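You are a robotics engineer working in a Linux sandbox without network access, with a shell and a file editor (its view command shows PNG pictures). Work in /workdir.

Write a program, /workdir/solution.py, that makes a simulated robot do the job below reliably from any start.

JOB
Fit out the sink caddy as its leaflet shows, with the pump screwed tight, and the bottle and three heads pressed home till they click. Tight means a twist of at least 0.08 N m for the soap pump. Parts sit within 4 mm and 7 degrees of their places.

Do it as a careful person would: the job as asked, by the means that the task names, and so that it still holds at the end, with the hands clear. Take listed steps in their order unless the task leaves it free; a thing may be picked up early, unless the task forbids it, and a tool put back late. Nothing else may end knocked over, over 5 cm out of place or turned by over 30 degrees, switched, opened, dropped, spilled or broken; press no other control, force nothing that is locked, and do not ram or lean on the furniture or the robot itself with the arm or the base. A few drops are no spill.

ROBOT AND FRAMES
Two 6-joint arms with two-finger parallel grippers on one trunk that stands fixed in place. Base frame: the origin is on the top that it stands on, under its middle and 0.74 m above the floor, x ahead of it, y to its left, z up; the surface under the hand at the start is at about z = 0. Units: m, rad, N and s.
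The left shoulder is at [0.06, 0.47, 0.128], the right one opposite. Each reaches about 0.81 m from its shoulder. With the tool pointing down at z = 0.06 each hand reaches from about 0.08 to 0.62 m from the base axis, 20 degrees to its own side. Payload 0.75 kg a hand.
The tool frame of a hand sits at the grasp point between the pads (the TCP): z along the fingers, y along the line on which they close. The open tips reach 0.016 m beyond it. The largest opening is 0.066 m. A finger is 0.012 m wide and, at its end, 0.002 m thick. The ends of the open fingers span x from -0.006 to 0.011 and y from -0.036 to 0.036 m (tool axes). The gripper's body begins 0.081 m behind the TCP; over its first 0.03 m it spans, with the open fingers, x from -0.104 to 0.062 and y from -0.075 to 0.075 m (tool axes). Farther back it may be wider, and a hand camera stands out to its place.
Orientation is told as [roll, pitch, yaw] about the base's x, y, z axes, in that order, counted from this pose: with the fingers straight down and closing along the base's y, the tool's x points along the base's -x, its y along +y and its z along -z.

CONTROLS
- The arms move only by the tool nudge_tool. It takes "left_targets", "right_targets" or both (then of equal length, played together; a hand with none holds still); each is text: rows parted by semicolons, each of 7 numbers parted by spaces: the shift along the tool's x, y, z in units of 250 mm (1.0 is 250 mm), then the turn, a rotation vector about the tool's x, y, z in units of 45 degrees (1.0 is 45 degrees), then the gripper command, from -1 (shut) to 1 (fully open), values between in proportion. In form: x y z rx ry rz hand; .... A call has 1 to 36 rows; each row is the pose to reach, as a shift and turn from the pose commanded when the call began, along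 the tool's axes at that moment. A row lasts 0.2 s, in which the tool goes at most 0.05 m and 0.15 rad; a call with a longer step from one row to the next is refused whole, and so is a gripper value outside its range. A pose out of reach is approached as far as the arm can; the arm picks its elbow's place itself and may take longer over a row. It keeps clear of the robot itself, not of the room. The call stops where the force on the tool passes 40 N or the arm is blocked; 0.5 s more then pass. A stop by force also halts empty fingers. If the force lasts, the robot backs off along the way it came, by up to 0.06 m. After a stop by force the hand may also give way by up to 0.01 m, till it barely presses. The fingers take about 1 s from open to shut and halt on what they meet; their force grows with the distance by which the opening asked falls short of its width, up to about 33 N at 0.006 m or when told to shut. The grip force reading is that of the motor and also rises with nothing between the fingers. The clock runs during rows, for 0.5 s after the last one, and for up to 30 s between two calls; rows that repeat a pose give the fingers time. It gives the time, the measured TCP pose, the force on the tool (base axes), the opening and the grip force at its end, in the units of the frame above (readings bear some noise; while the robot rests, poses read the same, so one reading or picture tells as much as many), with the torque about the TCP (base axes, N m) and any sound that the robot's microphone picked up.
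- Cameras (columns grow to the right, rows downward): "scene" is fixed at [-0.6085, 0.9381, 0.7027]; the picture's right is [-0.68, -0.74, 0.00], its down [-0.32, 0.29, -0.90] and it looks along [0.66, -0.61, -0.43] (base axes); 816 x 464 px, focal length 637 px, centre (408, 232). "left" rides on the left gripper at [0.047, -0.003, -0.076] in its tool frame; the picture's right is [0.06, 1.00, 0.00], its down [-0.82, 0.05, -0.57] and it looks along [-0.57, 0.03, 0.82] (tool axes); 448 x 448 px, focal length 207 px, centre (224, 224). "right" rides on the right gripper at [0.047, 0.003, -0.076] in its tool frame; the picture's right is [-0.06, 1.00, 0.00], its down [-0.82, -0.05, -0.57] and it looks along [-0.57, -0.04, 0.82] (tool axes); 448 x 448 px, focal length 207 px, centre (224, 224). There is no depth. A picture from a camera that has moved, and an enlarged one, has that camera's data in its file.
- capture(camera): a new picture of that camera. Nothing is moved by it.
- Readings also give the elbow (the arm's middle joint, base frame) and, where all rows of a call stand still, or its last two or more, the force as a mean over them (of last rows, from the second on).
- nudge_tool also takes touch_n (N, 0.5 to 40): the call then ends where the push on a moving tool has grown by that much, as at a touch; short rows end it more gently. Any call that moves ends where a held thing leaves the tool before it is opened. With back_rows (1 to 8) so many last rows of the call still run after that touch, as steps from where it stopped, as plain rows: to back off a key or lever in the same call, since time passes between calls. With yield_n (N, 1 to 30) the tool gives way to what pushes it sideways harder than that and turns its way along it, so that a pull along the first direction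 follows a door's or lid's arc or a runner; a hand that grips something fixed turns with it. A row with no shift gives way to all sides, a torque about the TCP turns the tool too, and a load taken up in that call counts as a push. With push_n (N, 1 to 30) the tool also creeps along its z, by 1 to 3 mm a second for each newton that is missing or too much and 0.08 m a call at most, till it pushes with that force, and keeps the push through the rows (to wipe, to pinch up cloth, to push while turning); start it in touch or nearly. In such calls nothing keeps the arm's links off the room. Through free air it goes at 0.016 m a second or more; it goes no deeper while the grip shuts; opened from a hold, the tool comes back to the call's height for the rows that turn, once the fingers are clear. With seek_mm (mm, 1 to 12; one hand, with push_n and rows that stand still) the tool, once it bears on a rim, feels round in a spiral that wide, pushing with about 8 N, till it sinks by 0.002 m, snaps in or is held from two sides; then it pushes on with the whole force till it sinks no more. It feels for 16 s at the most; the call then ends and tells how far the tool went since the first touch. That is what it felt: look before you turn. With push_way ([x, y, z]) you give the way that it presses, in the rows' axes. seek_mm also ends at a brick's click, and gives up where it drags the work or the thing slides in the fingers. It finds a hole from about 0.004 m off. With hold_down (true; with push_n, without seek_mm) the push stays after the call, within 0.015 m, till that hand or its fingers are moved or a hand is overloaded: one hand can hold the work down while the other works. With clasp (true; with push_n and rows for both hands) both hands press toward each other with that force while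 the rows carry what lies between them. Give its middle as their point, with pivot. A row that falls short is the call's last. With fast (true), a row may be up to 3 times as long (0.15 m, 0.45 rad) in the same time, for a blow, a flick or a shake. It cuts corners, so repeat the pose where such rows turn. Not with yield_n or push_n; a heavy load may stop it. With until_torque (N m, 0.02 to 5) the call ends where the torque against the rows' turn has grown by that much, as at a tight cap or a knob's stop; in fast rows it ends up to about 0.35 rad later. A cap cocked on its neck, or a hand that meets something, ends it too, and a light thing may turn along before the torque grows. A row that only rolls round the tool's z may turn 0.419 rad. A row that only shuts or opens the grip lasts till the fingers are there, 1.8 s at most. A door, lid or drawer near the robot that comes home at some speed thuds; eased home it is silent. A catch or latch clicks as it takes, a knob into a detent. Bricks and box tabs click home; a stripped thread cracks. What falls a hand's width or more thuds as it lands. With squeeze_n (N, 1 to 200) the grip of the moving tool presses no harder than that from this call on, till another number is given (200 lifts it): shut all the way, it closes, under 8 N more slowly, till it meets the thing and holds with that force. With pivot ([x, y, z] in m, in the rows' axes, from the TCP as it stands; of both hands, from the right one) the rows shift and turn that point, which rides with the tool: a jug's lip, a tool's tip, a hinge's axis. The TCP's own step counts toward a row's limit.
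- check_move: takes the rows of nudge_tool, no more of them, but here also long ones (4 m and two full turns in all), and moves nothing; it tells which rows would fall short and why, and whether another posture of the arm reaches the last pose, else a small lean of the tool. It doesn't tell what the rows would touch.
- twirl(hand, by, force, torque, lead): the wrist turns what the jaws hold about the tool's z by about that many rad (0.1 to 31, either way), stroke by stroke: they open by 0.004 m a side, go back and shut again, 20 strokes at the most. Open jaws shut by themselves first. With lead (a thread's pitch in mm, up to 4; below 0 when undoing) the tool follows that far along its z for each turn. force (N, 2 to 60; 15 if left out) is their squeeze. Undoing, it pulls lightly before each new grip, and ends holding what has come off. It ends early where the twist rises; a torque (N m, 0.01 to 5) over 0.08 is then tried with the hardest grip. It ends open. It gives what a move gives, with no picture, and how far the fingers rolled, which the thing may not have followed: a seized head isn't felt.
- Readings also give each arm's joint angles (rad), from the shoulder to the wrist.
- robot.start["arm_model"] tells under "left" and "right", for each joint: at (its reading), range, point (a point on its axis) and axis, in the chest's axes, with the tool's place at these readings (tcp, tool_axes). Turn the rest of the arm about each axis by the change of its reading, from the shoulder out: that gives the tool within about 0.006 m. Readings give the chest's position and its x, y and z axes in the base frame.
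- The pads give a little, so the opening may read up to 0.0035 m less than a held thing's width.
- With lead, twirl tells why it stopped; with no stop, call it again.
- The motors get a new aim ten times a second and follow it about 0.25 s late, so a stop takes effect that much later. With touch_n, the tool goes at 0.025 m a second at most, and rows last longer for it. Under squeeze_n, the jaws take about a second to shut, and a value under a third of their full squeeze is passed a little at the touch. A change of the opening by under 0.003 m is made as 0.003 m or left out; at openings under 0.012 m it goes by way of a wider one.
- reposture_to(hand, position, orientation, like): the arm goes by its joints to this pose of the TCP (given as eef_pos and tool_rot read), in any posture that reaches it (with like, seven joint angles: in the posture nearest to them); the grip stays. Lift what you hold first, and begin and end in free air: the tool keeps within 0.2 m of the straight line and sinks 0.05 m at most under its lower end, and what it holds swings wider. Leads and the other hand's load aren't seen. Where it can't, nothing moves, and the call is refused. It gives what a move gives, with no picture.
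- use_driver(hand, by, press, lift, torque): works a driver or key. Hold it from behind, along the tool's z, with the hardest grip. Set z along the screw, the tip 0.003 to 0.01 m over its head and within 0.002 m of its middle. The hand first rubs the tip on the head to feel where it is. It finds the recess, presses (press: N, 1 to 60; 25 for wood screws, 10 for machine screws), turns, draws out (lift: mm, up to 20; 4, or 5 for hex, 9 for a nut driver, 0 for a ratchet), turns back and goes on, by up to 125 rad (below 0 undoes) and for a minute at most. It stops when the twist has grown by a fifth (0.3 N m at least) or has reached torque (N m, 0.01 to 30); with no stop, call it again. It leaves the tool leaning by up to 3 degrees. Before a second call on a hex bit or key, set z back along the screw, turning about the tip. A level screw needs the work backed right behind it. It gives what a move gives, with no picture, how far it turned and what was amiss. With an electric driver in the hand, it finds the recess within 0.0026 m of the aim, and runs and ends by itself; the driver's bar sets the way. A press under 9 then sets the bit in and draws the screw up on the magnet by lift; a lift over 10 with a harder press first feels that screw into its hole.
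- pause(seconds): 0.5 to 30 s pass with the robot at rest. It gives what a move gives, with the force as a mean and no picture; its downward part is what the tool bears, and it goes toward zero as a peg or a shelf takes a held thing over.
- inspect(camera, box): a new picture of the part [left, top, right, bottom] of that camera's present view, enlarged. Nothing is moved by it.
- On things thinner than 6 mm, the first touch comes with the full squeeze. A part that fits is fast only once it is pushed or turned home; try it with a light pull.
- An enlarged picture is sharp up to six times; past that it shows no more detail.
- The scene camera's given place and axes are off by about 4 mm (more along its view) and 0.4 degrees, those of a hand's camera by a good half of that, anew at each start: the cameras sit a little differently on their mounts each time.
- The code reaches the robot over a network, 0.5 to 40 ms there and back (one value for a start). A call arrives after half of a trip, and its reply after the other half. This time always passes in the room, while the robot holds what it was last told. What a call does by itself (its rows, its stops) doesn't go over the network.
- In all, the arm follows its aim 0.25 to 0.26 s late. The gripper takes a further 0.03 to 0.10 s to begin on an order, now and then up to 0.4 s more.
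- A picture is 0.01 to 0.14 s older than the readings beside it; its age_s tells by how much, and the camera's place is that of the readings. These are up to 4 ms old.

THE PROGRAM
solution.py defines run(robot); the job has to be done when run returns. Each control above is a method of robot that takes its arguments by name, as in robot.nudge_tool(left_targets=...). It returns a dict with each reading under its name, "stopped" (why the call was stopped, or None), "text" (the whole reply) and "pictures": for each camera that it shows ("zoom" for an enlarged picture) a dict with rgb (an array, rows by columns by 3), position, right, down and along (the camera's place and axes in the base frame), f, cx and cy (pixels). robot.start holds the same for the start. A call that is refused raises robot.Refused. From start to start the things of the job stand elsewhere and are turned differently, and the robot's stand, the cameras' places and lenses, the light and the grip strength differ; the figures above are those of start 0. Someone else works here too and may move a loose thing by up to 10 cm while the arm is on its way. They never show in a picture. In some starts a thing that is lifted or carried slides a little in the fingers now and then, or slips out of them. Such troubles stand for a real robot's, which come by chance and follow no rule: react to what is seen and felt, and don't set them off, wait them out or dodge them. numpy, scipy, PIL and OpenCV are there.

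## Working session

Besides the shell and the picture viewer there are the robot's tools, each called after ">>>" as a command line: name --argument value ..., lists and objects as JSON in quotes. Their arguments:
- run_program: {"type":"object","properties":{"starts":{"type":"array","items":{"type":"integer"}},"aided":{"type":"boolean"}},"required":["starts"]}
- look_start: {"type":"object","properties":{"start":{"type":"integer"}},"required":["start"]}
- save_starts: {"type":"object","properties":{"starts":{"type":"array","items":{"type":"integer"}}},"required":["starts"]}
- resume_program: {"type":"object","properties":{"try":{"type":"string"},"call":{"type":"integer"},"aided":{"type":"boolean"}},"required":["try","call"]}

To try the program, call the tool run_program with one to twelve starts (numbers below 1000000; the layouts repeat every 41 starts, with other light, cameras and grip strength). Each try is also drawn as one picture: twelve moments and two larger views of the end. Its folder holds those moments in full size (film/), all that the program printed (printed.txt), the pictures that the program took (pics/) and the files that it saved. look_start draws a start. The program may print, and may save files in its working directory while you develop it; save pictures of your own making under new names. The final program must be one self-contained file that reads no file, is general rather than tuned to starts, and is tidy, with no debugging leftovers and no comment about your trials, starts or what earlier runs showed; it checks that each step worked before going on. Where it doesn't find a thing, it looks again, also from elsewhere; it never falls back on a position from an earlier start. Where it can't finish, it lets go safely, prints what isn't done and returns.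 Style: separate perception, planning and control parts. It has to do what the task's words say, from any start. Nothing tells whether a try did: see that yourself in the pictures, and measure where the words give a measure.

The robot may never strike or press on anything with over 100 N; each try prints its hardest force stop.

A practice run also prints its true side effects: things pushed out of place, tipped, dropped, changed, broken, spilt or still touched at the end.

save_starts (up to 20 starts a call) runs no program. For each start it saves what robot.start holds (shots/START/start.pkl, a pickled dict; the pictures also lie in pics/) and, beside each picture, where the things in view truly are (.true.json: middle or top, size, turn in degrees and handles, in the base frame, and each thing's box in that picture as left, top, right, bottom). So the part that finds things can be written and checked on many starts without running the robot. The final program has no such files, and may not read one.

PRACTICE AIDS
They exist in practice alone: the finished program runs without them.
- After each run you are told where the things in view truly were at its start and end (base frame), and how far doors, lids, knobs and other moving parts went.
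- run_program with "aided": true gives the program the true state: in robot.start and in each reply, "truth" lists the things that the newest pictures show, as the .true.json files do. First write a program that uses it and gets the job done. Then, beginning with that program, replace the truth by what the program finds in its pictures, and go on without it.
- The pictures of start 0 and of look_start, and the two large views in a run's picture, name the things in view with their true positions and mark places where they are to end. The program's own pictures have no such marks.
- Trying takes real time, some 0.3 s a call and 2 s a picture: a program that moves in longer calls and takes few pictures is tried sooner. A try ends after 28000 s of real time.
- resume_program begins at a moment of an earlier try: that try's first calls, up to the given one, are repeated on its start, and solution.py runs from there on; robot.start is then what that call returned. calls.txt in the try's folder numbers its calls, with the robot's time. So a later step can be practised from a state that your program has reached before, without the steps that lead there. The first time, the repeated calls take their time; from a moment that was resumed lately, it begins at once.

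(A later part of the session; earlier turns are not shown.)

```bash
cd /workdir && wc -l dev/src/* && cat dev/src/85_skills.py
```

```text
   297 dev/src/00_head.py
    47 dev/src/10_shapes.py
   137 dev/src/15_parts.py
   158 dev/src/20_kinematics.py
   199 dev/src/30_vision.py
   112 dev/src/35_calibration.py
   172 dev/src/40_detection.py
   148 dev/src/45_world.py
   205 dev/src/50_space.py
   218 dev/src/55_regrasp.py
   197 dev/src/70_control.py
   145 dev/src/80_explore.py
   285 dev/src/85_skills.py
   159 dev/src/90_job.py
  2479 total


# ======================================================================================
# Control: picking up, setting down and fitting
# ======================================================================================

def circling(force, turns):
    """Forces for successive rows: steadily downward, with a small part that goes round."""
    angle = np.arange(6 * turns) * 60 * DEG
    sway = min(0.4 * force, 2.0) * np.c_[np.cos(angle), np.sin(angle), 0 * angle]
    return np.vstack([sway, np.zeros((2, 3))]) - force * UP


class Fitter(Explorer):
    """The skills of the job. Each raises Trouble when what it sees or feels is not as planned."""

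    def view_of(self, hand, shape, T):
        outline = apply(T, shape.centre + 1.15 * (shape.points - shape.centre))
        return [self.rig.close_up(self.rig.station(hand.side), outline)]

    def check(self, guess, name, views):
        SHOW(name, guess, views, self)  #DEV
        if guess.support < 0.55:
            raise Trouble(f"the {name} is not where it was expected")

    def look_at(self, hand, thing, reach):
        """Refines the pose of a thing that rests on the table or stands in another."""
        views = self.view_of(hand, thing.shape, thing.pose)
        guess = self.world.refine(thing, views, self.blockers(thing), reach)
        self.check(guess, thing.name, views)
        self.world.put(thing, guess.pose)

    def load_guess(self, hand, shift_doubt, turn_doubt, slide=0.0, turn=0.0):
        """The part in the hand; it can only slide and turn between the pads."""
        load, tool = hand.load, hand.tool
        prior = certainty((shift_doubt, 0.5 * MM, shift_doubt), (1.5 * DEG, turn_doubt, 1.5 * DEG), tool[:3, :3])
        T = raised(tool, -slide) @ shift(z=10 * MM) @ spin(1, turn) @ shift(z=-10 * MM) @ load.pose
        return Guess(load.part.shape, T, prior, apply(inverse(load.pose), 10 * MM * UP))

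    def look_at_load(self, hand):
        """Checks that the part is still in the hand and finds how it sits there."""
        part = hand.load.part
        if not hand.holds():
            raise Trouble(f"the {part.name} has slipped out of the fingers")
        views, best = self.view_of(hand, part.shape, hand.tool @ hand.load.pose), None
        for slide, turn in itertools.product((0, 7 * MM, 14 * MM), np.array([0, -12, 12, -25, 25]) * DEG):
            if best is None or best.support < 0.75:
                guess = self.load_guess(hand, 2 * MM, 4 * DEG, slide, turn)
                fit([guess], views, narrowing(6 * MM), self.blockers(part))
                best = guess if best is None or guess.support > best.support + 0.05 else best
        self.check(best, part.name + " in the hand", views)
        hand.load.pose = inverse(hand.tool) @ best.pose

    def draw_back(self, hand, tool, distance, upward):
        """Takes the hand to the tool pose and back from there, as far as the arm has room."""
        poses = np.array([hand.arm.backed(tool, share * distance, upward) for share in (0, 0.25, 0.5, 0.75, 1)])
        q, room = hand.arm.solve(poses)
        possible = (room > -0.02) & self.space(hand).fits_arm(q, 0)
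        self.rig.slide(hand, *poses[:1 + np.argmin(np.r_[possible[1:], False])])

    def close_in(self, hand, part, stance):
        """Takes the open fingers from the hover to both sides of the part."""
        self.rig.slide(hand, hand.arm.backed(part.pose @ stance.hold.tool, 30 * MM, stance.upward))
        self.look_at(hand, part, 3 * MM)
        self.rig.grip(hand, stance.hold.gap)
        self.ease_in(hand, part.pose @ stance.hold.tool, stance.upward)

    def ease_in(self, hand, tool, upward):
        for distance, rounds in ((18 * MM, 2), (4 * MM, 1), (0, 3)):
            miss = self.rig.ease(hand, hand.arm.backed(tool, distance, upward), rounds, 1 * MM)
        LOG("   eased in", miss * 1e3, hand.force)  #DEV
        if length(miss) > 5 * MM:
            raise Trouble("the fingers met something on their way in")

    def grasp(self, hand, part, hold, T):
        """Shuts the fingers on the part that stands at T."""
        self.rig.grip(hand, 0, part.kind.squeeze)
        LOG("   grasp gap", hand.gap)  #DEV
        if not hold.width - part.kind.give < hand.gap < hold.width + 2 * MM or hand.gap < 1 * MM:
            self.rig.grip(hand, hold.gap)
            raise Trouble(f"the fingers did not get hold of the {part.name}")
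        held = inverse(hand.tool) @ T
        held[1, 3] -= apply(held, apply(hold.tool, 10 * MM * UP))[1]
        hand.load = Load(part, hold, held, hand.gap)

    def approach(self, part, stance):
        """Brings a hand's open fingers to both sides of a part; returns the hand."""
        hand = self.rig.hands[stance.side]
        self.go(self.rig.other(hand), PARKED)
        part.pose = stance.place
        self.remap()
        self.go_to(hand, hand.arm.backed(stance.tool, HOVER, stance.upward))
        if part.rider_of is self.world.block:
            self.look_at(hand, part.rider_of, 6 * MM)
        self.look_at(hand, part, 6 * MM)
        self.rig.check_reach(hand, part.pose @ stance.hold.tool)
        self.close_in(hand, part, stance)
        return hand

    def take(self, part, stance):
        hand = self.approach(part, stance)
        self.grasp(hand, part, stance.hold, part.pose)
        part.pose = part.rider_of = part.packed = None
        self.remap()
        return hand

    def pick(self, part, stance):
        depth = part.depth
        hand = self.take(part, stance)
        self.draw_back(hand, raised(hand.tool, depth), 20 * MM, 1)
        self.look_at_load(hand)

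    def tool_for(self, hand, place):
        return hand.arm.within_reach(place @ inverse(hand.load.pose), place[:3, 3], 4 * DEG)

    def let_go(self, hand, stance, carrier):
        """Opens the hand and draws it back; the part stays on the carrier (None for the table)."""
        part = hand.load.part
        part.pose, part.rider_of = hand.tool @ hand.load.pose, carrier
        self.withdraw(hand, stance)

    def withdraw(self, hand, stance):
        hand.load = None
        self.rig.grip(hand, stance.hold.gap)
        self.draw_back(hand, hand.tool, HOVER, stance.upward)
        self.rig.grip(hand, OPEN)
        self.remap()

    def set_down(self, hand, stance):
        part = hand.load.part
        self.go_to(hand, hand.arm.backed(self.tool_for(hand, raised(stance.place, 8 * MM)), 20 * MM, 1))
        self.look_at_load(hand)
        for height, rounds in ((6 * MM, 1), (2 * MM, 2), (-1.5 * MM, 1)):
            miss = self.rig.ease(hand, self.tool_for(hand, raised(stance.place, height)), rounds)
        LOG("   set down miss", miss * 1e3, hand.force)  #DEV
        self.let_go(hand, stance, None)
        part.pose = stance.place
        self.look_at(hand, part, 6 * MM)

    def hand_over(self, giver, giving, taking):
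        part, taker = giver.load.part, self.rig.other(giver)
        self.go(taker, PARKED)
        self.go_to(giver, self.tool_for(giver, giving.place))
        self.look_at_load(giver)
        T = giver.tool @ giver.load.pose
        self.go_to(taker, taker.arm.backed(T @ taking.hold.tool, 2 * HOVER, 0))
        for distance, reach in ((HOVER, 5 * MM), (30 * MM, 3 * MM)):
            self.rig.slide(taker, taker.arm.backed(T @ taking.hold.tool, distance, 0))
            views = self.view_of(taker, part.shape, T)
            guess = Guess(part.shape, T, certainty(reach / 2, 1.5 * DEG))
            fit([guess], views, narrowing(reach), self.blockers(part))
            self.check(guess, part.name + " in the other hand", views)
            T = guess.pose
        self.rig.grip(taker, taking.hold.gap)
        self.ease_in(taker, T @ taking.hold.tool, 0)
        self.grasp(taker, part, taking.hold, T)
        self.withdraw(giver, giving)
        self.draw_back(giver, giver.tool, HOVER / 2, 0)
        self.look_at_load(taker)
        self.go(giver, PARKED)

    def watch(self, hand, points, tools):
        """Takes the other hand to where it sees the points, clear of this one at these tool poses."""
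        watcher = self.rig.other(hand)
        centres, radii = arm_balls(hand.arm, np.vstack([hand.q, hand.arm.solve(np.array(tools))[0]]))
        space = Space(watcher.arm, self.terrain, (centres.reshape(-1, 3), np.tile(radii, len(centres)) + 0.025))
        blockers = Solids.joined([POLE.solids, arm_solids(hand.arm, hand.q, hand.gap), *self.blockers()])
        self.go(watcher, best_view(space, watcher.q, points, blockers, (hand.tool @ hand.arm.mount)[:3, 3]))

    def site_views(self, hand, part, T):
        """Both hand cameras' views of the caddy and of the part, which is about at T. If the caddy
        has shifted, the model follows it."""
        caddy = self.world.caddy
        site = np.vstack([apply(place, part.shape.points) for place in (T, self.world.seat_of(part))])
        targets = np.vstack([site + 12 * MM, site - 12 * MM]), apply(caddy.pose, CADDY.points * 1.1)
        stations = [self.rig.station(h.side) for h in (hand, self.rig.other(hand))]
        views = [self.rig.close_up(station, points) for station in stations for points in targets]
        guess = refit(caddy, caddy.pose, views[1::2], self.blockers(caddy), 9 * MM)
        self.check(guess, caddy.name, views[1::2])
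        self.world.put(caddy, guess.pose)
        return views

    def fit_site(self, views, part, guess, reach):
        """Fits the part's guess, its parent and the caddy at once, as the first camera's arm reckons them."""
        parent, caddy = part.parent, self.world.caddy
        guesses = {caddy: Guess(CADDY, caddy.pose, certainty((reach, reach, 0.7 * MM), (0.15 * DEG, 0.15 * DEG, 7 * reach)))}
        if parent is not caddy:
            guesses[parent] = Guess(parent.shape, parent.pose, certainty((reach / 2, reach / 2, 1 * MM), 2 * DEG))
        guesses[part] = guess
        fit(list(guesses.values()), views, narrowing(reach), self.blockers(*guesses),
            {views[-1].station: certainty(1 * MM, 0.15 * DEG)})
        for thing, fitted in guesses.items():
            self.check(fitted, thing.name, views)
        self.world.put(caddy, levelled(guesses[caddy].pose))
        if parent is not caddy:
            self.world.put(parent, guesses[parent].pose)

    def offer(self, hand, stance):
        """Brings the held part to just over its seat; returns its pose when seated."""
        part = hand.load.part
        variant = inverse(self.world.seat_of(part)) @ stance.place
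        self.go_to(hand, self.tool_for(hand, raised(stance.place, part.entry + 15 * MM)))
        self.look_at_load(hand)
        rim = apply(self.world.seat_of(part), ring(part.entry + 6 * MM, 0.03, count=12))
        self.watch(hand, rim, [stance.tool, hand.arm.backed(stance.tool, HOVER, stance.upward)])
        guess = self.load_guess(hand, 1.5 * MM, 3 * DEG)
        self.fit_site(self.site_views(hand, part, guess.pose), part, guess, 4 * MM)
        hand.load.pose = inverse(hand.tool) @ guess.pose
        return self.world.seat_of(part) @ variant

    def height_over(self, hand, place):
        return (hand.tool @ hand.load.pose)[2, 3] - place[2, 3]

    def bear_on(self, hand, place, lead, forces):
        """Bears on the lower end of the held part, aimed at the place from lead below where it is.
        Once the part has entered, the aim gives way to where the parent guides it."""
        part, height = hand.load.part, self.height_over(hand, place)
        there = raised(place, height - lead)
        if height < part.entry - 4 * MM:
            there = shift(*(hand.tool @ hand.load.pose - place)[:2, 3] / 2) @ there
        end = apply(there, part.shape.centre * UP) - part.shape.centre * UP
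        self.rig.bear(hand, self.tool_for(hand, there), end, forces)
        LOG("   bear", round(-forces[-1][2], 1), ((hand.tool @ hand.load.pose)[:3, 3] - place[:3, 3]) * 1e3, hand.force, hand.gap)  #DEV

    def sink(self, hand, place):
        """Lets the held part down with a light, circling push till it stops; returns its height."""
        part, height, force, stalls = hand.load.part, self.height_over(hand, place), 2.0, 0
        while stalls < (3 if height > (7 if part.fastening else 2) * MM else 1) and height > -4 * MM and force < 13:
            sliding = force == 2 and 20 * MM < height < part.entry - 5 * MM
            lead = np.clip(height - 18 * MM, 2 * MM, 7 * MM) if sliding else 1.5 * MM
            self.bear_on(hand, place, lead, circling(force, 1 if sliding else 2))
            sunk, height = height - self.height_over(hand, place), self.height_over(hand, place)
            if sunk > 0.8 * MM:
                force, stalls = max(force - sunk / (2 * MM), 2.0), 0
            else:
                force, stalls = force + 1.5, stalls + (hand.force[2] > 3)
        return height

    def press(self, hand, place):
        """Pushes the held part home, harder and harder, till it clicks."""
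        force = 10
        with suppress(Trouble):
            while not self.rig.clicked and force < 50 and hand.force[2] < 35 and self.height_over(hand, place) > -4 * MM:
                self.bear_on(hand, place, 0, np.array([-force * UP] * 4))
                force += 4
        hand.load.part.fast = self.rig.clicked

    def push_home(self, hand, place):
        """Takes the held part, which has entered or is about to, to its seat."""
        part = hand.load.part
        self.rig.clicked, part.rider_of = part.fast, part.parent
        if self.sink(hand, place) > 9 * MM and not self.rig.clicked:
            self.rig.slide(hand, self.tool_for(hand, raised(place, part.entry + 15 * MM)), speed=0.04)
            part.rider_of = None
            raise Stuck(f"the {part.name} does not go in")
        if part.fastening == "click":
            self.press(hand, place)
        self.bear_on(hand, place, 0, np.array([-0.5 * UP] * 3))
        SNAP(self, hand, "down")  #DEV

    def insert(self, hand, stance):
        part = hand.load.part
        place = self.offer(hand, stance)
        for height, rounds in ((8 * MM, 1), (4 * MM, 5), (0, 1), (-3 * MM, 1)):
            self.rig.ease(hand, self.tool_for(hand, raised(place, part.entry + height)), rounds)
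            LOG("   at", round(height * 1e3, 1), ((hand.tool @ hand.load.pose)[:3, 3] - place[:3, 3]) * 1e3, hand.force)  #DEV
        self.push_home(hand, place)
        self.let_go(hand, stance, part.parent)

    def screw(self, part, stance):
        """Turns the part down its thread till it is tight. Returns the hand."""
        hand = self.approach(part, stance)
        part.fast = any(self.rig.twirl(hand, by=5.0, force=20, torque=0.15, lead=1.5) for _ in range(5))
        self.withdraw(hand, stance)
        return hand

    def verify(self, hand, part):
        """Finds out how a part stands in or on its parent."""
        views = self.site_views(hand, part, part.pose)
        guess = self.world.find_over_seat(part, views, self.blockers(part))
        guess = Guess(part.shape, guess.pose, certainty(2 * MM, 3 * DEG))
        self.fit_site(views, part, guess, 4 * MM)
        self.world.put(part, guess.pose)
        self.remap()
        LOG("   misfit", np.array(self.world.misfit(part)) / [MM, MM, DEG])  #DEV
```

```bash
cd /workdir && cat dev/src/90_job.py dev/src/80_explore.py
```

```text
# ======================================================================================
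# The job
# ======================================================================================

ATTEMPTS = 10
ATTEMPTS = 4  #DEV


class Job(Fitter):
    """Takes the parts in the leaflet's order, checks each and copes with what goes wrong."""

    def __init__(self, robot):
        super().__init__(robot)
        self.shunned, self.step, self.moved = {}, None, set()

    def route(self, part, *layouts):
        """The planner for a part among the other things as they stand now, or as in the layouts."""
        terrain = self.terrain_with(*layouts or [self.world.layout(part)])
        spaces = {hand.side: Space(hand.arm, terrain, arm_balls(self.rig.other(hand).arm, PARKED))
                  for hand in self.hands}
        seat = self.world.planned(part)[part.parent] @ part.seat if layouts else self.world.seat_of(part)
        return Route(spaces, part, seat, self.shunned)

    def attempt(self, purpose, stance):
        """Notes the step that is being tried, so that another is preferred if it fails."""
        self.step = (purpose, stance.side, stance.hold)
        LOG("  ", purpose, stance.side, "lean", round(np.degrees(np.arccos(min(1, -stance.tool[2, 2])))), "up", stance.upward, "cost", round(stance.cost, 2), stance.tool[:3, 3] * 1e3)  #DEV
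        return stance

    def in_the_way(self, part):
        """The part that has to be moved now so that this one can be picked up in its turn, if any."""
        layout = {**self.world.layout(part), **self.world.planned(part)}
        if not self.route(part, layout).blocked():
            return None
        near = [other for other in self.world.loose() if length(other.pose[:3, 3] - part.pose[:3, 3]) < 0.2]
        return next((other for other in sorted(near, key=lambda other: other is not part)
                     if other not in self.moved and not self.route(other, self.world.layout(other)).blocked()
                     and (other is part or not self.route(part, {**layout, other: None}).blocked())), None)

    def move_aside(self, part):
        """Sets a part, in a hand or on the table, down where it will be free in its turn."""
        later = self.route(part, self.world.layout(part), self.world.planned(part))
        if part.pose is not None:
            now = self.route(part, self.world.layout(part))
            index = later.aside(now.options, now.starts.cost[0] + now.penalty("pick", now.options))[0]
            self.pick(part, self.attempt("pick", now.starts.stance(0, index)))
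        hand = self.carrier()
        self.set_down(hand, self.attempt("table", later.aside([(hand.side, hand.load.hold)], np.zeros(1))[1]))

    def make_room(self, part):
        """Sees to it that this part and all later ones can be picked up."""
        if self.carrier() and self.carrier().load.part is not part:
            self.move_aside(self.carrier().load.part)
        for other in map(self.in_the_way, [] if self.carrier() else self.world.loose()):
            if other:
                self.moved.add(other)
                self.move_aside(other)

    def bring(self, part):
        """Takes the part, by as many changes of grip as it needs, into its seat. Returns the hand."""
        for _ in range(8):
            hand = self.carrier()
            if hand is None:
                self.pick(part, self.attempt("pick", self.route(part).from_rest()))
                checkpoint(self, "picked")  #DEV
                continue
            purpose, stance = self.route(part).from_hand(hand.side, hand.load.hold)
            if purpose == "seat":
                self.insert(hand, self.attempt(purpose, stance))
                return hand
            if purpose == "table":
                self.set_down(hand, self.attempt(purpose, stance))
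            else:
                self.hand_over(hand, self.attempt(purpose, stance[0]), stance[1])
        raise Trouble(f"the {part.name} did not get to its place")

    def settle(self, part):
        """Takes hold of a part that stands in its parent and pushes it home. Returns the hand."""
        stance = self.attempt("seat", self.route(part).in_place())
        seats = self.world.seat_of(part) @ part.kind.symmetries
        place = seats[np.argmax(np.trace(inverse(stance.place) @ seats, axis1=1, axis2=2))]
        hand = self.take(part, stance)
        self.push_home(hand, place)
        self.let_go(hand, stance, part.parent)
        return hand

    def fit_part(self, part):
        """One try at fitting a part; it counts as fitted once it is seen to sit right."""
        self.make_room(part)
        if part.pose is None and not self.carrier():
            raise Trouble(f"the {part.name} was not found")
        if part.rider_of is not part.parent:
            self.verify(self.bring(part), part)
        elif not self.world.sits_right(part):
            self.verify(self.settle(part), part)
        checkpoint(self, "released")  #DEV
        if part.fastening == "screw" and not part.fast and self.world.misfit(part)[0] < 9 * MM:
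            self.verify(self.screw(part, self.attempt("turn", self.route(part).for_turning())), part)
        part.fitted = self.world.sits_right(part)

    def retreat(self):
        """Lets go of all that is not safely held and takes both hands out of the way."""
        for hand in self.hands:
            if hand.load and hand.load.part.rider_of:
                hand.load.part.pose, hand.load = hand.tool @ hand.load.pose, None
            if not hand.holds():
                hand.load = None
                self.rig.grip(hand, min(hand.gap + 10 * MM, OPEN))
        for hand in sorted(self.hands, key=lambda hand: -hand.tool[2, 3]):
            with suppress(Trouble):
                self.draw_back(hand, hand.tool, np.clip(0.17 - hand.tool[2, 3], 0.04, HOVER), 1)
            self.go(hand, PARKED)
            if not hand.load:
                self.rig.grip(hand, OPEN)

    def prepare(self):
        self.rise()
        self.take_stock(self.get_bearings())

    def finish(self, part):
        self.shunned, lost_track = {}, False
        for _ in range(ATTEMPTS):
            self.step = None
            try:
                if lost_track:
                    self.retreat()
                    self.take_stock(self.overviews())
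                    lost_track = False
                checkpoint(self, part.name)  #DEV
                self.fit_part(part)
                if part.fitted:
                    return
                raise Stuck(f"the {part.name} does not sit right yet")
            except Trouble as trouble:
                print(f"Trying again: {trouble}.")
                LOG("TROUBLE", self.rig.robot.n, trouble)  #DEV
                lost_track = not isinstance(trouble, Stuck)
                self.shunned[self.step] = self.shunned.get(self.step, 0.0) + (3.0 if isinstance(trouble, OutOfReach) else 0.5)
        raise Trouble(f"the {part.name} could not be fitted")

    def work(self):
        try:
            self.prepare()
            for part in self.world.parts:
                if not part.fitted:
                    self.finish(part)
        except Trouble as trouble:
            print(f"Giving up: {trouble}.")
        with suppress(Trouble):
            self.retreat()
        undone = [part.name for part in self.world.parts if not part.fitted]
        print("Not done: " + ", ".join(undone) + "." if undone else "All parts are fitted.")


def run(robot):
    cv2.setNumThreads(1)
    Job(robot).work()


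# ======================================================================================
# Control: moving about and looking
# ======================================================================================

class Explorer:
    """Moves the arms through free space and keeps the model of the table up to date."""

    def __init__(self, robot):
        self.rig, self.world = Rig(robot), World()
        self.hands = list(self.rig.hands.values())
        self.surveys = 0
        self.remap()

    def carrier(self):
        return next((hand for hand in self.hands if hand.load), None)

    def loads(self, *without):
        return [hand.load.part.shape.solids.placed(hand.tool @ hand.load.pose, 0.7 * MM)
                for hand in self.hands if hand.load and hand.load.part not in without]

    def blockers(self, *without):
        return self.world.solids(*without) + self.loads(*without)

    def terrain_with(self, *layouts):
        """The terrain of the layouts (thing: pose or None) taken together."""
        placed = [(POLE, np.eye(4))] + [(FOOT_GUARD, hand.arm.base) for hand in self.hands]
        placed += [(thing.shape, T) for layout in layouts for thing, T in layout.items() if T is not None]
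        return Terrain(placed, self.world.edges)

    def remap(self):
        self.terrain = self.terrain_with(self.world.layout())

    def space(self, hand):
        other = self.rig.other(hand)
        load = hand.load and (hand.load.part.shape, hand.load.pose)
        return Space(hand.arm, self.terrain, arm_balls(other.arm, other.q), max(hand.gap, 0), load)

    def go(self, hand, q):
        if hand.adrift:
            self.rig.set_aim(hand, hand.q - hand.arm.droop(hand.q)[0])
        if travel(q - hand.q) > 0.03:
            self.rig.follow(hand, self.space(hand).path(hand.q, q))

    def go_to(self, hand, T):
        self.go(hand, hand.arm.reach(T[None])[0])

    def reached(self, hand, q):
        """Like go, for a posture that can be done without."""
        try:
            self.go(hand, q)
        except Trouble as trouble:
            LOG("   not reached:", trouble)  #DEV
            return False
        return True

    def rise(self):
        for hand in self.hands:
            self.rig.set_aim(hand, lifted(hand.q, 0.03))
            self.rig.follow(hand, densely([hand.q, lifted(hand.q, 0.25)], 0.02))
        for hand in self.hands:
            self.go(hand, PARKED)

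    def survey(self, hand, variant):
        """Overviews of this arm's half of the table: per station a plain and two enlarged ones."""
        sign = 1 if hand.side == "left" else -1
        found = []
        for x, y in ((0.1, 0.42), (0.31, 0.42), (0.52, 0.42), (0.52, 0.14), (0.31, 0.14), (0.1, 0.14)):
            point = np.array([x + 0.05 * np.sin(2 * variant), sign * (y - 0.1 * np.sin(variant)), 0.02])
            q, cameras = viewpoints(self.space(hand), point, (0.36, 0.42), np.array([0, 12, 24, 34]) * DEG)
            cost = 0.15 * travel(q - hand.q) + angle_between(cameras[:, :3, 3] - point, UP) \
                + 2 * np.abs(cameras[:, variant % 2, 0])
            if len(q) and self.reached(hand, q[np.argmin(cost)]):
                station = self.rig.station(hand.side)
                station.robot = Solids.joined([station.robot, *self.loads()])
                found.append([self.rig.picture(station, box) for box in (None, (0, 0, 236, 236), (212, 0, 448, 236))])
        self.go(hand, PARKED)
        return found

    def study_caddy(self, hand, caddy, sightings, taken):
        """Views the caddy in widely different postures; returns its pose after calibrating."""
        arms = {h.side: h.arm for h in self.hands}
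        top = apply(caddy, RIM * UP)
        q, cameras = viewpoints(self.space(hand), top, (0.22, 0.32, 0.44), np.array([0, 20, 38, 50]) * DEG)
        worth = (0.6 + 0.4 * np.abs(cameras[:, :3, 0] @ caddy[:3, 0])) / length(cameras[:, :3, 3] - top) ** 0.3
        chosen = [q[np.argmax(worth)]]
        while len(chosen) < 11:
            chosen.append(q[np.argmax(travel(q[:, None] - chosen).min(1) * worth)])
        while chosen:
            index = np.argmin(travel(np.array(chosen) - hand.q)) if len(chosen) < 11 else 0
            if not self.reached(hand, chosen.pop(index)):
                continue
            station = self.rig.station(hand.side)
            known = sum(s.side == hand.side for s in sightings) >= 2
            outline = apply(caddy, CADDY.points * [1.1, 1.3, 1])
            views = [self.rig.close_up(station, outline) if known else self.rig.picture(station)]
            KEPT.append(views)  #DEV
            taken.append(views)
            sighting = locate_on_caddy(views, caddy, known)
            if sighting:
                sightings.append(sighting)
                caddy = calibrate(arms, sightings, caddy)[0]
        self.go(hand, PARKED)
        return caddy

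    def overviews(self):
        """Overviews of the whole table, from other viewpoints each time."""
        self.surveys += 1
        return [views for hand in self.hands for views in self.survey(hand, self.surveys - 1)]

    def get_bearings(self):
        """Finds the caddy and calibrates both arms. Returns the overviews."""
        for _ in range(4):
            overviews = self.overviews()
            caddy = find_caddy(overviews)
            if caddy is None:
                continue
            sightings, taken = [], list(overviews)
            for hand in self.hands:
                caddy = self.study_caddy(hand, caddy, sightings, taken)
            for reaches in ([5, 3, 2, 1.5], [2.5, 1.5, 1.2]):
                for views in taken:
                    self.rig.locate(views[0].station)
                sightings = [s for s in (sight_caddy(views, caddy, np.array(reaches) * MM) for views in taken) if s]
                caddy, misses = calibrate({h.side: h.arm for h in self.hands}, sightings, caddy)
            LOG("calibration", [sum(s.side == side for s in sightings) for side in SIDES], misses.round(1))  #DEV
            if all(sum(s.side == side and miss < 7 for s, miss in zip(sightings, misses)) >= 8 for side in SIDES):
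                for views in overviews:
                    self.rig.locate(views[0].station)
                self.world.caddy.pose = caddy
                return overviews
            for hand in self.hands:
                hand.arm.set_errors(np.zeros(18))
        raise Trouble("the caddy was not found")

    def take_stock(self, overviews):
        """Updates the model from these overviews, and from further ones if something is missing."""
        held = [hand.load.part for hand in self.hands if hand.load]
        missing = self.world.take_stock(overviews, held)
        dump(self.rig, overviews, "st%d.pkl" % self.surveys, caddy=self.world.caddy.pose)  #DEV
        self.remap()
        if missing:
            self.world.take_stock(overviews + self.overviews(), held)
            self.remap()
```

```bash
cd /workdir && cat dev/src/50_space.py dev/src/55_regrasp.py
```

```text
# ======================================================================================
# Planning: free space, paths and viewpoints
# ======================================================================================

PARKED = np.array([0.0, -0.35, 1.6, 0.0, 1.85, 0.0])
JOINT_COST = np.array([1.2, 1.2, 1.0, 0.6, 0.6, 0.5])
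HAND_BALLS = np.array([[0, 0, -5, 42], [0, 0, -45, 62], [0, 50, -82, 38], [0, -50, -82, 38],
                       [40, 0, -83, 30], [-60, 0, -118, 42], [-98, 0, -118, 40], [-8, 0, -120, 45],
                       [-8, 0, -165, 45], [0, 0, -200, 45]]) * MM


@lru_cache(None)
def skin_of(shape, spacing):
    return shape.skin(spacing)[0]


@lru_cache(None)
def hand_points(gap, spacing):
    finger = skin_of(FINGER, spacing)
    return np.vstack([apply(T, finger) for T in finger_poses(np.eye(4), gap)])


def arm_balls(arm, q):
    """Centres and radii of balls around the upper arm (4), the forearm (4) and the hand."""
    upper, fore, _, tool = arm.links(q)
    along = np.outer([0.0, 0.09, 0.18, 0.27], UP)
    centres = np.concatenate([apply(upper, along), apply(fore, along), apply(tool, HAND_BALLS[:, :3])], -2)
    return centres, np.r_[[0.07] * 4, [0.055] * 4, HAND_BALLS[:, 3]]


def ball_gaps(first, second):
    (a, a_radii), (b, b_radii) = first, second
    return length(a[..., :, None, :] - b[..., None, :, :]) - a_radii[:, None] - b_radii


class Terrain:
    """A height map of the table with everything on it. Without edges the table is unexplored."""
    CELL, CORNER, SIZE = 2 * MM, np.array([-0.4, -0.9]), np.array([650, 900])

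    def __init__(self, placed, edges):
        right, left = edges or NARROWEST
        x, y = np.meshgrid(*(self.CORNER[i] + self.CELL * np.arange(self.SIZE[i]) for i in (0, 1)),
                           indexing="ij", sparse=True)
        self.heights = np.where((x > 0.78) | (y < right - 0.025), 0.9, 0.22 * (y > left + 0.02)).astype(np.float32)
        if edges is None:
            self.heights = np.maximum(self.heights, np.clip(2 * (x - 0.33), 0.14, 0.28)).astype(np.float32)
        for shape, T in placed:
            for cloud, planes in zip(shape.clouds, shape.solids.placed(T, MM).pieces()):
                self.draw(apply(T, cloud), planes)
        self.grown = {}

    def cells(self, points):
        return np.clip(((points[..., :2] - self.CORNER) / self.CELL + 0.5).astype(int), 0, self.SIZE - 1)

    def draw(self, cloud, planes):
        low, high = self.cells(cloud.min(0) - 2 * MM), self.cells(cloud.max(0) + 2 * MM) + 1
        x, y = (self.CORNER[i] + self.CELL * np.arange(low[i], high[i]) for i in (0, 1))
        top = np.full((len(x), len(y)), np.inf)
        bottom = -top
        for a, b, c, d in planes:
            level = -(a * x[:, None] + b * y + d) / (c if abs(c) > 1e-6 else 1e-6)
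            if c > -1e-6:
                top = np.minimum(top, level)
            else:
                bottom = np.maximum(bottom, level)
        patch = self.heights[low[0]:high[0], low[1]:high[1]]
        patch[...] = np.maximum(patch, np.where(top > bottom, top - MM, 0))

    def height(self, points, margin):
        """The greatest height within margin of each point."""
        size = 2 * int(margin / self.CELL + 0.25) + 1
        if size not in self.grown:
            self.grown[size] = cv2.dilate(self.heights, cv2.getStructuringElement(cv2.MORPH_ELLIPSE, (size, size)))
        cells = self.cells(points)
        return self.grown[size][cells[..., 0], cells[..., 1]]

    def clears(self, poses, points, margin):
        """For each of the poses, whether the points that it carries keep the margin."""
        free = np.ones(len(poses), bool)
        for some in np.array_split(np.arange(len(poses)), len(poses) * len(points) // 100000 + 1):
            placed = apply(poses[some], points)
            free[some] = np.all(placed[..., 2] > self.height(placed, margin) + margin, axis=-1)
        return free


class Space:
    """The room in which one arm may move, with its fingers this far apart and perhaps a load
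    (its shape and its pose in the tool frame). other holds the balls around the other arm."""

    def __init__(self, arm, terrain, other=None, gap=OPEN, load=None):
        self.arm, self.terrain, self.other, self.gap, self.load = arm, terrain, other, round(gap, 3), load

    def with_gap(self, gap):
        return Space(self.arm, self.terrain, self.other, gap, self.load)

    def spares_robot(self, q, margin):
        centres, radii = arm_balls(self.arm, q)
        free = ball_gaps((centres[:, :4], radii[:4]), (centres[:, 8:], radii[8:])).min((1, 2)) > 0.01
        from_foot = np.min(length(centres[:, 8:] - apply(self.arm.base, -0.12 * UP)) - radii[8:], 1)
        free &= from_foot > min(16 * margin, 0.14)
        if self.other is not None:
            free &= ball_gaps((centres, radii), self.other).min((1, 2)) > 0.02
        return free

    def fits_arm(self, q, margin):
        upper, fore = self.arm.links(q)[:2]
        return self.terrain.clears(fore, skin_of(FOREARM, 30 * MM), max(margin, 14 * MM)) \
            & self.terrain.clears(upper, UPPER_ARM.points[4:], 6 * MM)

    def fits_hand(self, q, margin):
        spacing, tool = 6 * MM if margin < 6 * MM else 14 * MM, self.arm.tool(q)
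        free = self.terrain.clears(tool, hand_points(self.gap, spacing), margin)
        free[free] = self.terrain.clears(tool[free], skin_of(PALM, 14 * MM), max(margin, 6 * MM))
        if self.load:
            free[free] = self.terrain.clears(tool[free], apply(self.load[1], skin_of(self.load[0], spacing)), margin)
        return free

    def allows(self, q, margin):
        free = self.spares_robot(q, margin)
        for check in (self.fits_hand, self.fits_arm):
            free[free] = check(q[free], margin)
        return free

    def escape(self, start):
        """A short way from a cramped posture to a free one, on which nothing gets worse."""
        for shoulder, elbow in ((-1, 0), (-0.5, -0.5), (0, -1), (0.4, -1), (1, -1.6)):
            way = start + 0.02 * np.arange(20)[:, None] * [0, shoulder, elbow, 0, 0, 0]
            free = np.array([check(way, 4 * MM) for check in (self.spares_robot, self.fits_hand, self.fits_arm)])
            end = np.argmax(free.all(0))
            if free[:, end].all() and free[free[:, 0], :end].all() and (free[2, 0] or shoulder >= 0):
                return way[:end + 1]
        raise Trouble("the arm is hemmed in")

    def passable(self, waypoints, margin):
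        """Whether the way is free; the margin may be narrower close to its two ends."""
        q = densely(waypoints, 0.025)
        tips = self.arm.tool(q)[:, :3, 3]
        near = np.minimum(*(np.maximum(length(tips - tips[i]), 0.3 * length(q - q[i])) for i in (0, -1))) < 0.04
        return all(self.allows(some, keep).all() for some, keep in (
            (q[~near][::5], margin), (q[~near], margin), (q[near], min(margin, 4 * MM))))

    def path(self, start, goal):
        """Waypoints from start to goal: straight if possible, else lifted, else by a detour."""
        *escape, start = self.escape(start)
        lifts = [0.0, 0.08, 0.18, 0.32, 0.5]
        ways = [[start, lifted(start, a), lifted(goal, b), goal] for a in lifts for b in lifts]
        chance = np.random.default_rng(0)
        for _ in range(150):
            a, b, share = chance.uniform(0.05, 0.5), chance.uniform(0.05, 0.5), chance.uniform(0, 1, 6)
            middle = start + (goal - start) * share
            middle[1:3] += (PARKED[1:3] - middle[1:3]) * chance.uniform(0.2, 1.1)
            ways.append([start, lifted(start, a), middle, lifted(goal, b), goal])
        ways.sort(key=lambda way: travel(np.diff(way, axis=0)).sum())
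        for margin, way in itertools.product((16 * MM, 9 * MM, 5 * MM), ways):
            if self.passable(way, margin):
                return densely([*escape, *way], 0.02)
        raise Trouble("there is no free way for the arm")


def lifted(q, by):
    return q - by * np.array([0, 1, 0, 0, 0, 0])


def travel(change):
    return length(change * JOINT_COST)


def densely(waypoints, step):
    waypoints = np.array(waypoints)
    along = np.r_[0, np.cumsum(travel(np.diff(waypoints, axis=0)) + 1e-9)]
    at = np.union1d(np.linspace(0, along[-1], int(along[-1] / step) + 2), along)
    return np.stack([np.interp(at, along, column) for column in waypoints.T], -1)


def viewpoints(space, point, distances, tilts, margin=20 * MM):
    """Postures that show the point in the part of the hand camera's picture that the fingers
    leave free, with their camera poses. tilts are angles of sight from the vertical."""
    quarter = np.arange(12) * 30 * DEG
    heading, tilt, roll, distance = np.array([
        (h, t, r, d) for t in tilts for h in (quarter if t else [0.0]) for r in quarter for d in distances]).T
    sight = spin(2, heading) @ spin(1, tilt) @ spin(2, roll) @ DOWNWARD
    tools = sight @ spin(1, 8 * DEG)
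    tools[:, :3, 3] = point - sight[:, :3, 2] * distance[:, None] - tools[:, :3, :3] @ space.arm.mount[:3, 3]
    q, room = space.arm.solve(tools)
    q, tools = q[room > 0.1], tools[room > 0.1]
    free = space.allows(q, margin)
    return q[free], tools[free] @ space.arm.mount


def best_view(space, q_now, points, blockers, beside=None):
    """A posture that shows the points from the side, past the blockers. beside is the place of
    another camera whose line of sight should be crossed."""
    centre = points.mean(0)
    q, cameras = viewpoints(space, centre, (0.2, 0.27, 0.35, 0.45, 0.56), np.array([25, 45, 60, 72]) * DEG)
    if not len(q):
        raise Trouble("there is no place to look from")
    eyes, which = np.unique(cameras[:, :3, 3].round(4), axis=0, return_inverse=True)
    sight = unit(eyes - centre)
    merit = 3 * np.array([1 - blockers.hide(points, eye).mean() for eye in eyes]) \
        - 1.5 * length(eyes - centre) - np.abs(sight[:, 2] - 0.55)
    if beside is not None:
        merit += length(np.cross(sight, unit(beside - centre)))
    return q[np.argmax(merit[which] - 0.12 * travel(q - q_now))]


# ======================================================================================
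# Planning: which hand takes a part how, and where it changes its grip on the way
# ======================================================================================

REGRASP_COST = 1.2


@dataclass
class Stance:
    """A hand's pose at a part that rests at `place`; upward tells the way in and out (see Kinematics.backed)."""
    side: str
    hold: Hold
    tool: np.ndarray
    place: np.ndarray
    upward: float
    cost: float


class Stances:
    """The best stance for each of some places and each of some (side, hold) options."""

    def __init__(self, spaces, options, places, symmetries, lift, lean_cost):
        self.options, self.places = options, np.array(places)
        self.cost = np.full((len(places), len(options)), np.inf)
        self.choices = {}
        for k, (side, hold) in enumerate(options):
            turned = self.places[:, None] @ symmetries
            costs, upward = rate_stances(spaces[side], hold, turned @ hold.tool, lift, lean_cost)
            best = np.arange(len(places)), costs.argmin(1)
            self.cost[:, k] = costs[best] + hold.cost
            self.choices[k] = turned[best], upward[best]

    def stance(self, place, option):
        (side, hold), (turned, upward) = self.options[option], self.choices[option]
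        return Stance(side, hold, turned[place] @ hold.tool, turned[place], upward[place], self.cost[place, option])


def rate_stances(space, hold, tools, lift, lean_cost):
    """The cost of each tool pose (infinite where it won't do) and the best way in to it."""
    size, tools = tools.shape[:-2], tools.reshape(-1, 4, 4)
    cost, upward = np.full(len(tools), np.inf), np.zeros(len(tools))
    space = space.with_gap(hold.gap)
    left = np.flatnonzero((tools[:, 2, 2] < -0.3) & (np.abs(tools[:, 2, 1]) < 0.55))
    q, room = space.arm.solve(tools[left])
    room = np.minimum(room, space.arm.solve(raised(tools[left], lift))[1])
    good = room > 0.03
    good[good] = space.allows(q[good], 1.5 * MM)
    left, q, room = left[good], q[good], room[good]
    plain = lean_cost * np.arccos(np.minimum(-tools[left, 2, 2], 1)) ** 2 + 2 * np.maximum(0.25 - room, 0) \
        + 0.5 * ~space.allows(q, 3.5 * MM) + 0.2 * ~space.allows(q, 8 * MM) \
        + 0.06 * q[:, 3] ** 2 + 0.15 * np.maximum(q[:, 1], 0) ** 2 + 2 * np.abs(tools[left, 2, 1]) \
        + 1.2 * np.maximum(0.75 - q[:, 2] + space.arm.crook, 0)
    for way in (0.0, 0.5, 1.0):
        good = np.isinf(cost[left])
        for distance, margin in ((HOVER, 5 * MM), (45 * MM, 2 * MM), (20 * MM, 1.5 * MM)):
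            there, room = space.arm.solve(space.arm.backed(tools[left[good]], distance, way))
            good[good] = (room > 0.02) & (np.abs(there - q[good]).max(1) < 1.0) & space.allows(there, margin)
        cost[left[good]], upward[left[good]] = plain[good] + 0.4 * way, way
    return cost.reshape(size), upward.reshape(size)


def free_places(terrain, kind):
    """Poses in which a part may be set down on open table."""
    spots = np.array([(x, y, 0) for x in np.arange(0.1, 0.52, 0.035) for y in np.arange(-0.42, 0.43, 0.035)])
    room = sum(terrain.height(spots, margin) < 3 * MM for margin in (44 * MM, 60 * MM, 80 * MM))
    chosen = []
    for k in np.argsort(np.abs(spots[:, 1]) + np.abs(spots[:, 0] - 0.25) - room):
        if room[k] and all(length(spots[k] - other) > 0.09 for other in chosen):
            chosen.append(spots[k])
    places = []
    for rest in kind.rests[:kind.stable]:
        rest = shift(*-apply(rest, kind.shape.centre)[:2]) @ rest
        yaws = np.arange(0, 360 / kind.repeats(rest), 30) * DEG
        places += [shift(*spot) @ spin(2, yaw) @ rest for spot in chosen[:16] for yaw in yaws]
    places = np.array(places).reshape(-1, 4, 4)
    return places[terrain.clears(raised(places, 20 * MM), skin_of(kind.shape, 14 * MM) , 15 * MM)] if len(places) else places


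def hands_apart(first, second):
    """Whether two holds on the same part leave room for both hands."""
    solids = Solids.joined([PALM.solids.placed(first.tool, 14 * MM)]
                           + [FINGER.solids.placed(T, 4 * MM) for T in finger_poses(first.tool, first.gap)])
    points = np.vstack([hand_points(round(second.gap, 3), 6 * MM), skin_of(PALM, 14 * MM)])
    return solids.distance(apply(second.tool, points)).min() > 0


class Route:
    """Plans a part's way to its seat. spaces: the room for each arm without the part itself."""

    def __init__(self, spaces, part, seat, shunned):
        self.spaces, self.part, self.kind, self.shunned = spaces, part, part.kind, shunned
        self.options = [(side, hold) for side in SIDES for hold in self.kind.holds]
        self.seat = seat

    @cached_property
    def finishes(self):
        return self.at_seat(self.options)

    def at_seat(self, options):
        return Stances(self.spaces, options, [self.seat], self.kind.symmetries, self.part.entry - 2 * MM, 0.8)

    def penalty(self, purpose, options):
        return np.array([self.shunned.get((purpose, side, hold), 0.0) for side, hold in options])

    @cached_property
    def starts(self):
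        return Stances(self.spaces, self.options, [self.part.pose], self.kind.symmetries, self.part.depth, 0.25)

    def blocked(self):
        return not np.isfinite(self.starts.cost).any()

    def from_rest(self):
        """The stance in which to pick the part up where it is now."""
        costs = self.starts.cost[0] + self.penalty("pick", self.options)
        return self.starts.stance(0, self.onward(self.options, costs, self.finishes)[0])

    def aside(self, options, costs):
        """Which of the options is best for setting the part down on open table, and the stance there."""
        usable = np.flatnonzero(np.isfinite(costs))
        cost, index, _, stance = self.by_table([options[k] for k in usable], costs[usable])
        if not np.isfinite(cost):
            raise Trouble(f"there is no room for the {self.part.name}")
        return usable[index], stance()

    def from_hand(self, side, hold):
        """Where to take the part that is held thus: ("seat", stance), ("table", stance) or
        ("hand", (giver's stance, taker's stance))."""
        options = [(side, hold)]
        return self.onward(options, np.zeros(1), self.at_seat(options))[1:]

    def for_turning(self):
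        """A stance from straight above from which the hand can turn the seated part all round."""
        hold = min(self.kind.holds, key=lambda hold: hold.tool[2, 2])
        hold = Hold(shift(z=3 * MM) @ hold.tool, hold.width)
        place = shift(*self.part.pose[:2, 3], self.seat[2, 3] + 5 * MM)
        stances = Stances(self.spaces, [(side, hold) for side in SIDES], [place], self.kind.symmetries, 0.0, 0.0)
        costs = stances.cost[0] + self.penalty("turn", stances.options)
        for k, side in enumerate(SIDES):
            space = self.spaces[side].with_gap(OPEN)
            costs[k] += 5 * np.mean(~space.allows(space.arm.solve(place @ self.kind.symmetries @ hold.tool)[0], 2 * MM))
        LOG("   turning", costs)  #DEV
        if not np.isfinite(costs.min()):
            raise Trouble(f"no hand can reach the {self.part.name} from above")
        return stances.stance(0, np.argmin(costs))

    def in_place(self):
        """The stance in which to take hold again of the part that stands in its parent."""
        stances = Stances(self.spaces, self.options, [self.part.pose], self.kind.symmetries, 0.0, 0.8)
        costs = stances.cost[0] + self.penalty("seat", self.options)
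        if not np.isfinite(costs.min()):
            raise Trouble(f"no hand can take hold of the {self.part.name} again")
        return stances.stance(0, np.argmin(costs))

    def onward(self, options, costs, finishes):
        """The best of the options that have these costs so far, and its next destination."""
        direct = costs + finishes.cost[0] + self.penalty("seat", options)
        first = int(np.argmin(direct))
        plans = [(direct[first], first, "seat", lambda: finishes.stance(0, first))]
        usable = np.flatnonzero(np.isfinite(costs))
        if len(usable) and direct[first] > costs.min() + REGRASP_COST + self.finishes.cost.min():
            change = self.by_table if self.kind.stable else self.by_hand
            cost, index, purpose, stance = change([options[k] for k in usable], costs[usable])
            plans.append((cost, usable[index], purpose, stance))
        cost, index, purpose, stance = min(plans, key=lambda plan: plan[0])
        if not np.isfinite(cost):
            raise Trouble(f"no way was found to bring the {self.part.name} to its place")
        LOG("   route", self.part.name, purpose, round(cost, 2))  #DEV
        return index, purpose, stance()

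    def remaining(self):
        return self.finishes.cost[0] + self.penalty("seat", self.options)

    @cached_property
    def places(self):
        return free_places(self.spaces["left"].terrain, self.kind)

    def on_table(self, options):
        return Stances(self.spaces, options, self.places, self.kind.symmetries, 8 * MM, 0.25)

    def by_table(self, options, costs):
        if not len(self.places):
            return np.inf, 0, "table", None
        first = self.on_table(options)
        so_far = costs + first.cost + self.penalty("table", options) + REGRASP_COST
        last = np.flatnonzero(np.isfinite(self.remaining()))
        ahead = (self.on_table([self.options[k] for k in last]).cost + self.remaining()[last]).min(1, initial=np.inf)
        if (so_far + ahead[:, None]).min() > costs.min() + 2 * REGRASP_COST + 2.0:
            steps = self.on_table(self.options).cost
            for _ in range(2):
                in_hand = (steps + ahead[:, None]).min(0) + REGRASP_COST
                ahead = np.minimum(ahead, (steps + in_hand).min(1))
        place, index = np.unravel_index(np.argmin(so_far + ahead[:, None]), so_far.shape)
        return so_far[place, index] + ahead[place], index, "table", lambda: first.stance(place, index)

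    def by_hand(self, options, costs):
        places = np.array([shift(x, y, z) @ spin(2, yaw * DEG) @ spin(0, lean * DEG)
                           for x, y, z in ((0.26, 0, 0.17), (0.2, 0, 0.21), (0.32, 0, 0.22))
                           for yaw in range(0, 360, 30) for lean in (-25, 0, 25)])
        unturned, remaining = np.eye(4)[None], self.remaining()
        takers = [(side, Hold(S @ hold.tool, hold.width), cost) for (side, hold), cost in zip(self.options, remaining)
                  for S in self.kind.symmetries if np.isfinite(cost)]
        giving = Stances(self.spaces, options, places, unturned, 0.0, 0.2)
        taking = Stances(self.spaces, [taker[:2] for taker in takers], places, unturned, 0.0, 0.2)
        total = (costs + giving.cost)[:, :, None] + (taking.cost + [taker[2] for taker in takers])[:, None] + REGRASP_COST
        for (i, (side, hold)), (j, (other, taken, _)) in itertools.product(enumerate(options), enumerate(takers)):
            if np.isfinite(total[:, i, j]).any() and (side == other or not hands_apart(hold, taken)):
                total[:, i, j] = np.inf
        for flat in np.argsort(total, axis=None)[:200]:
            place, i, j = np.unravel_index(flat, total.shape)
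            pair = giving.stance(place, i), taking.stance(place, j)
            if np.isfinite(total[place, i, j]) and not pair[0].upward + pair[1].upward:
                arms = [self.spaces[s.side].arm for s in pair]
                gaps = ball_gaps(*(arm_balls(arm, arm.solve(s.tool)[0]) for arm, s in zip(arms, pair)))
                if min(gaps[:8].min(), gaps[:, :8].min()) > 0.03:
                    return total[place, i, j], i, "hand", lambda: pair
        return np.inf, 0, "hand", None
```

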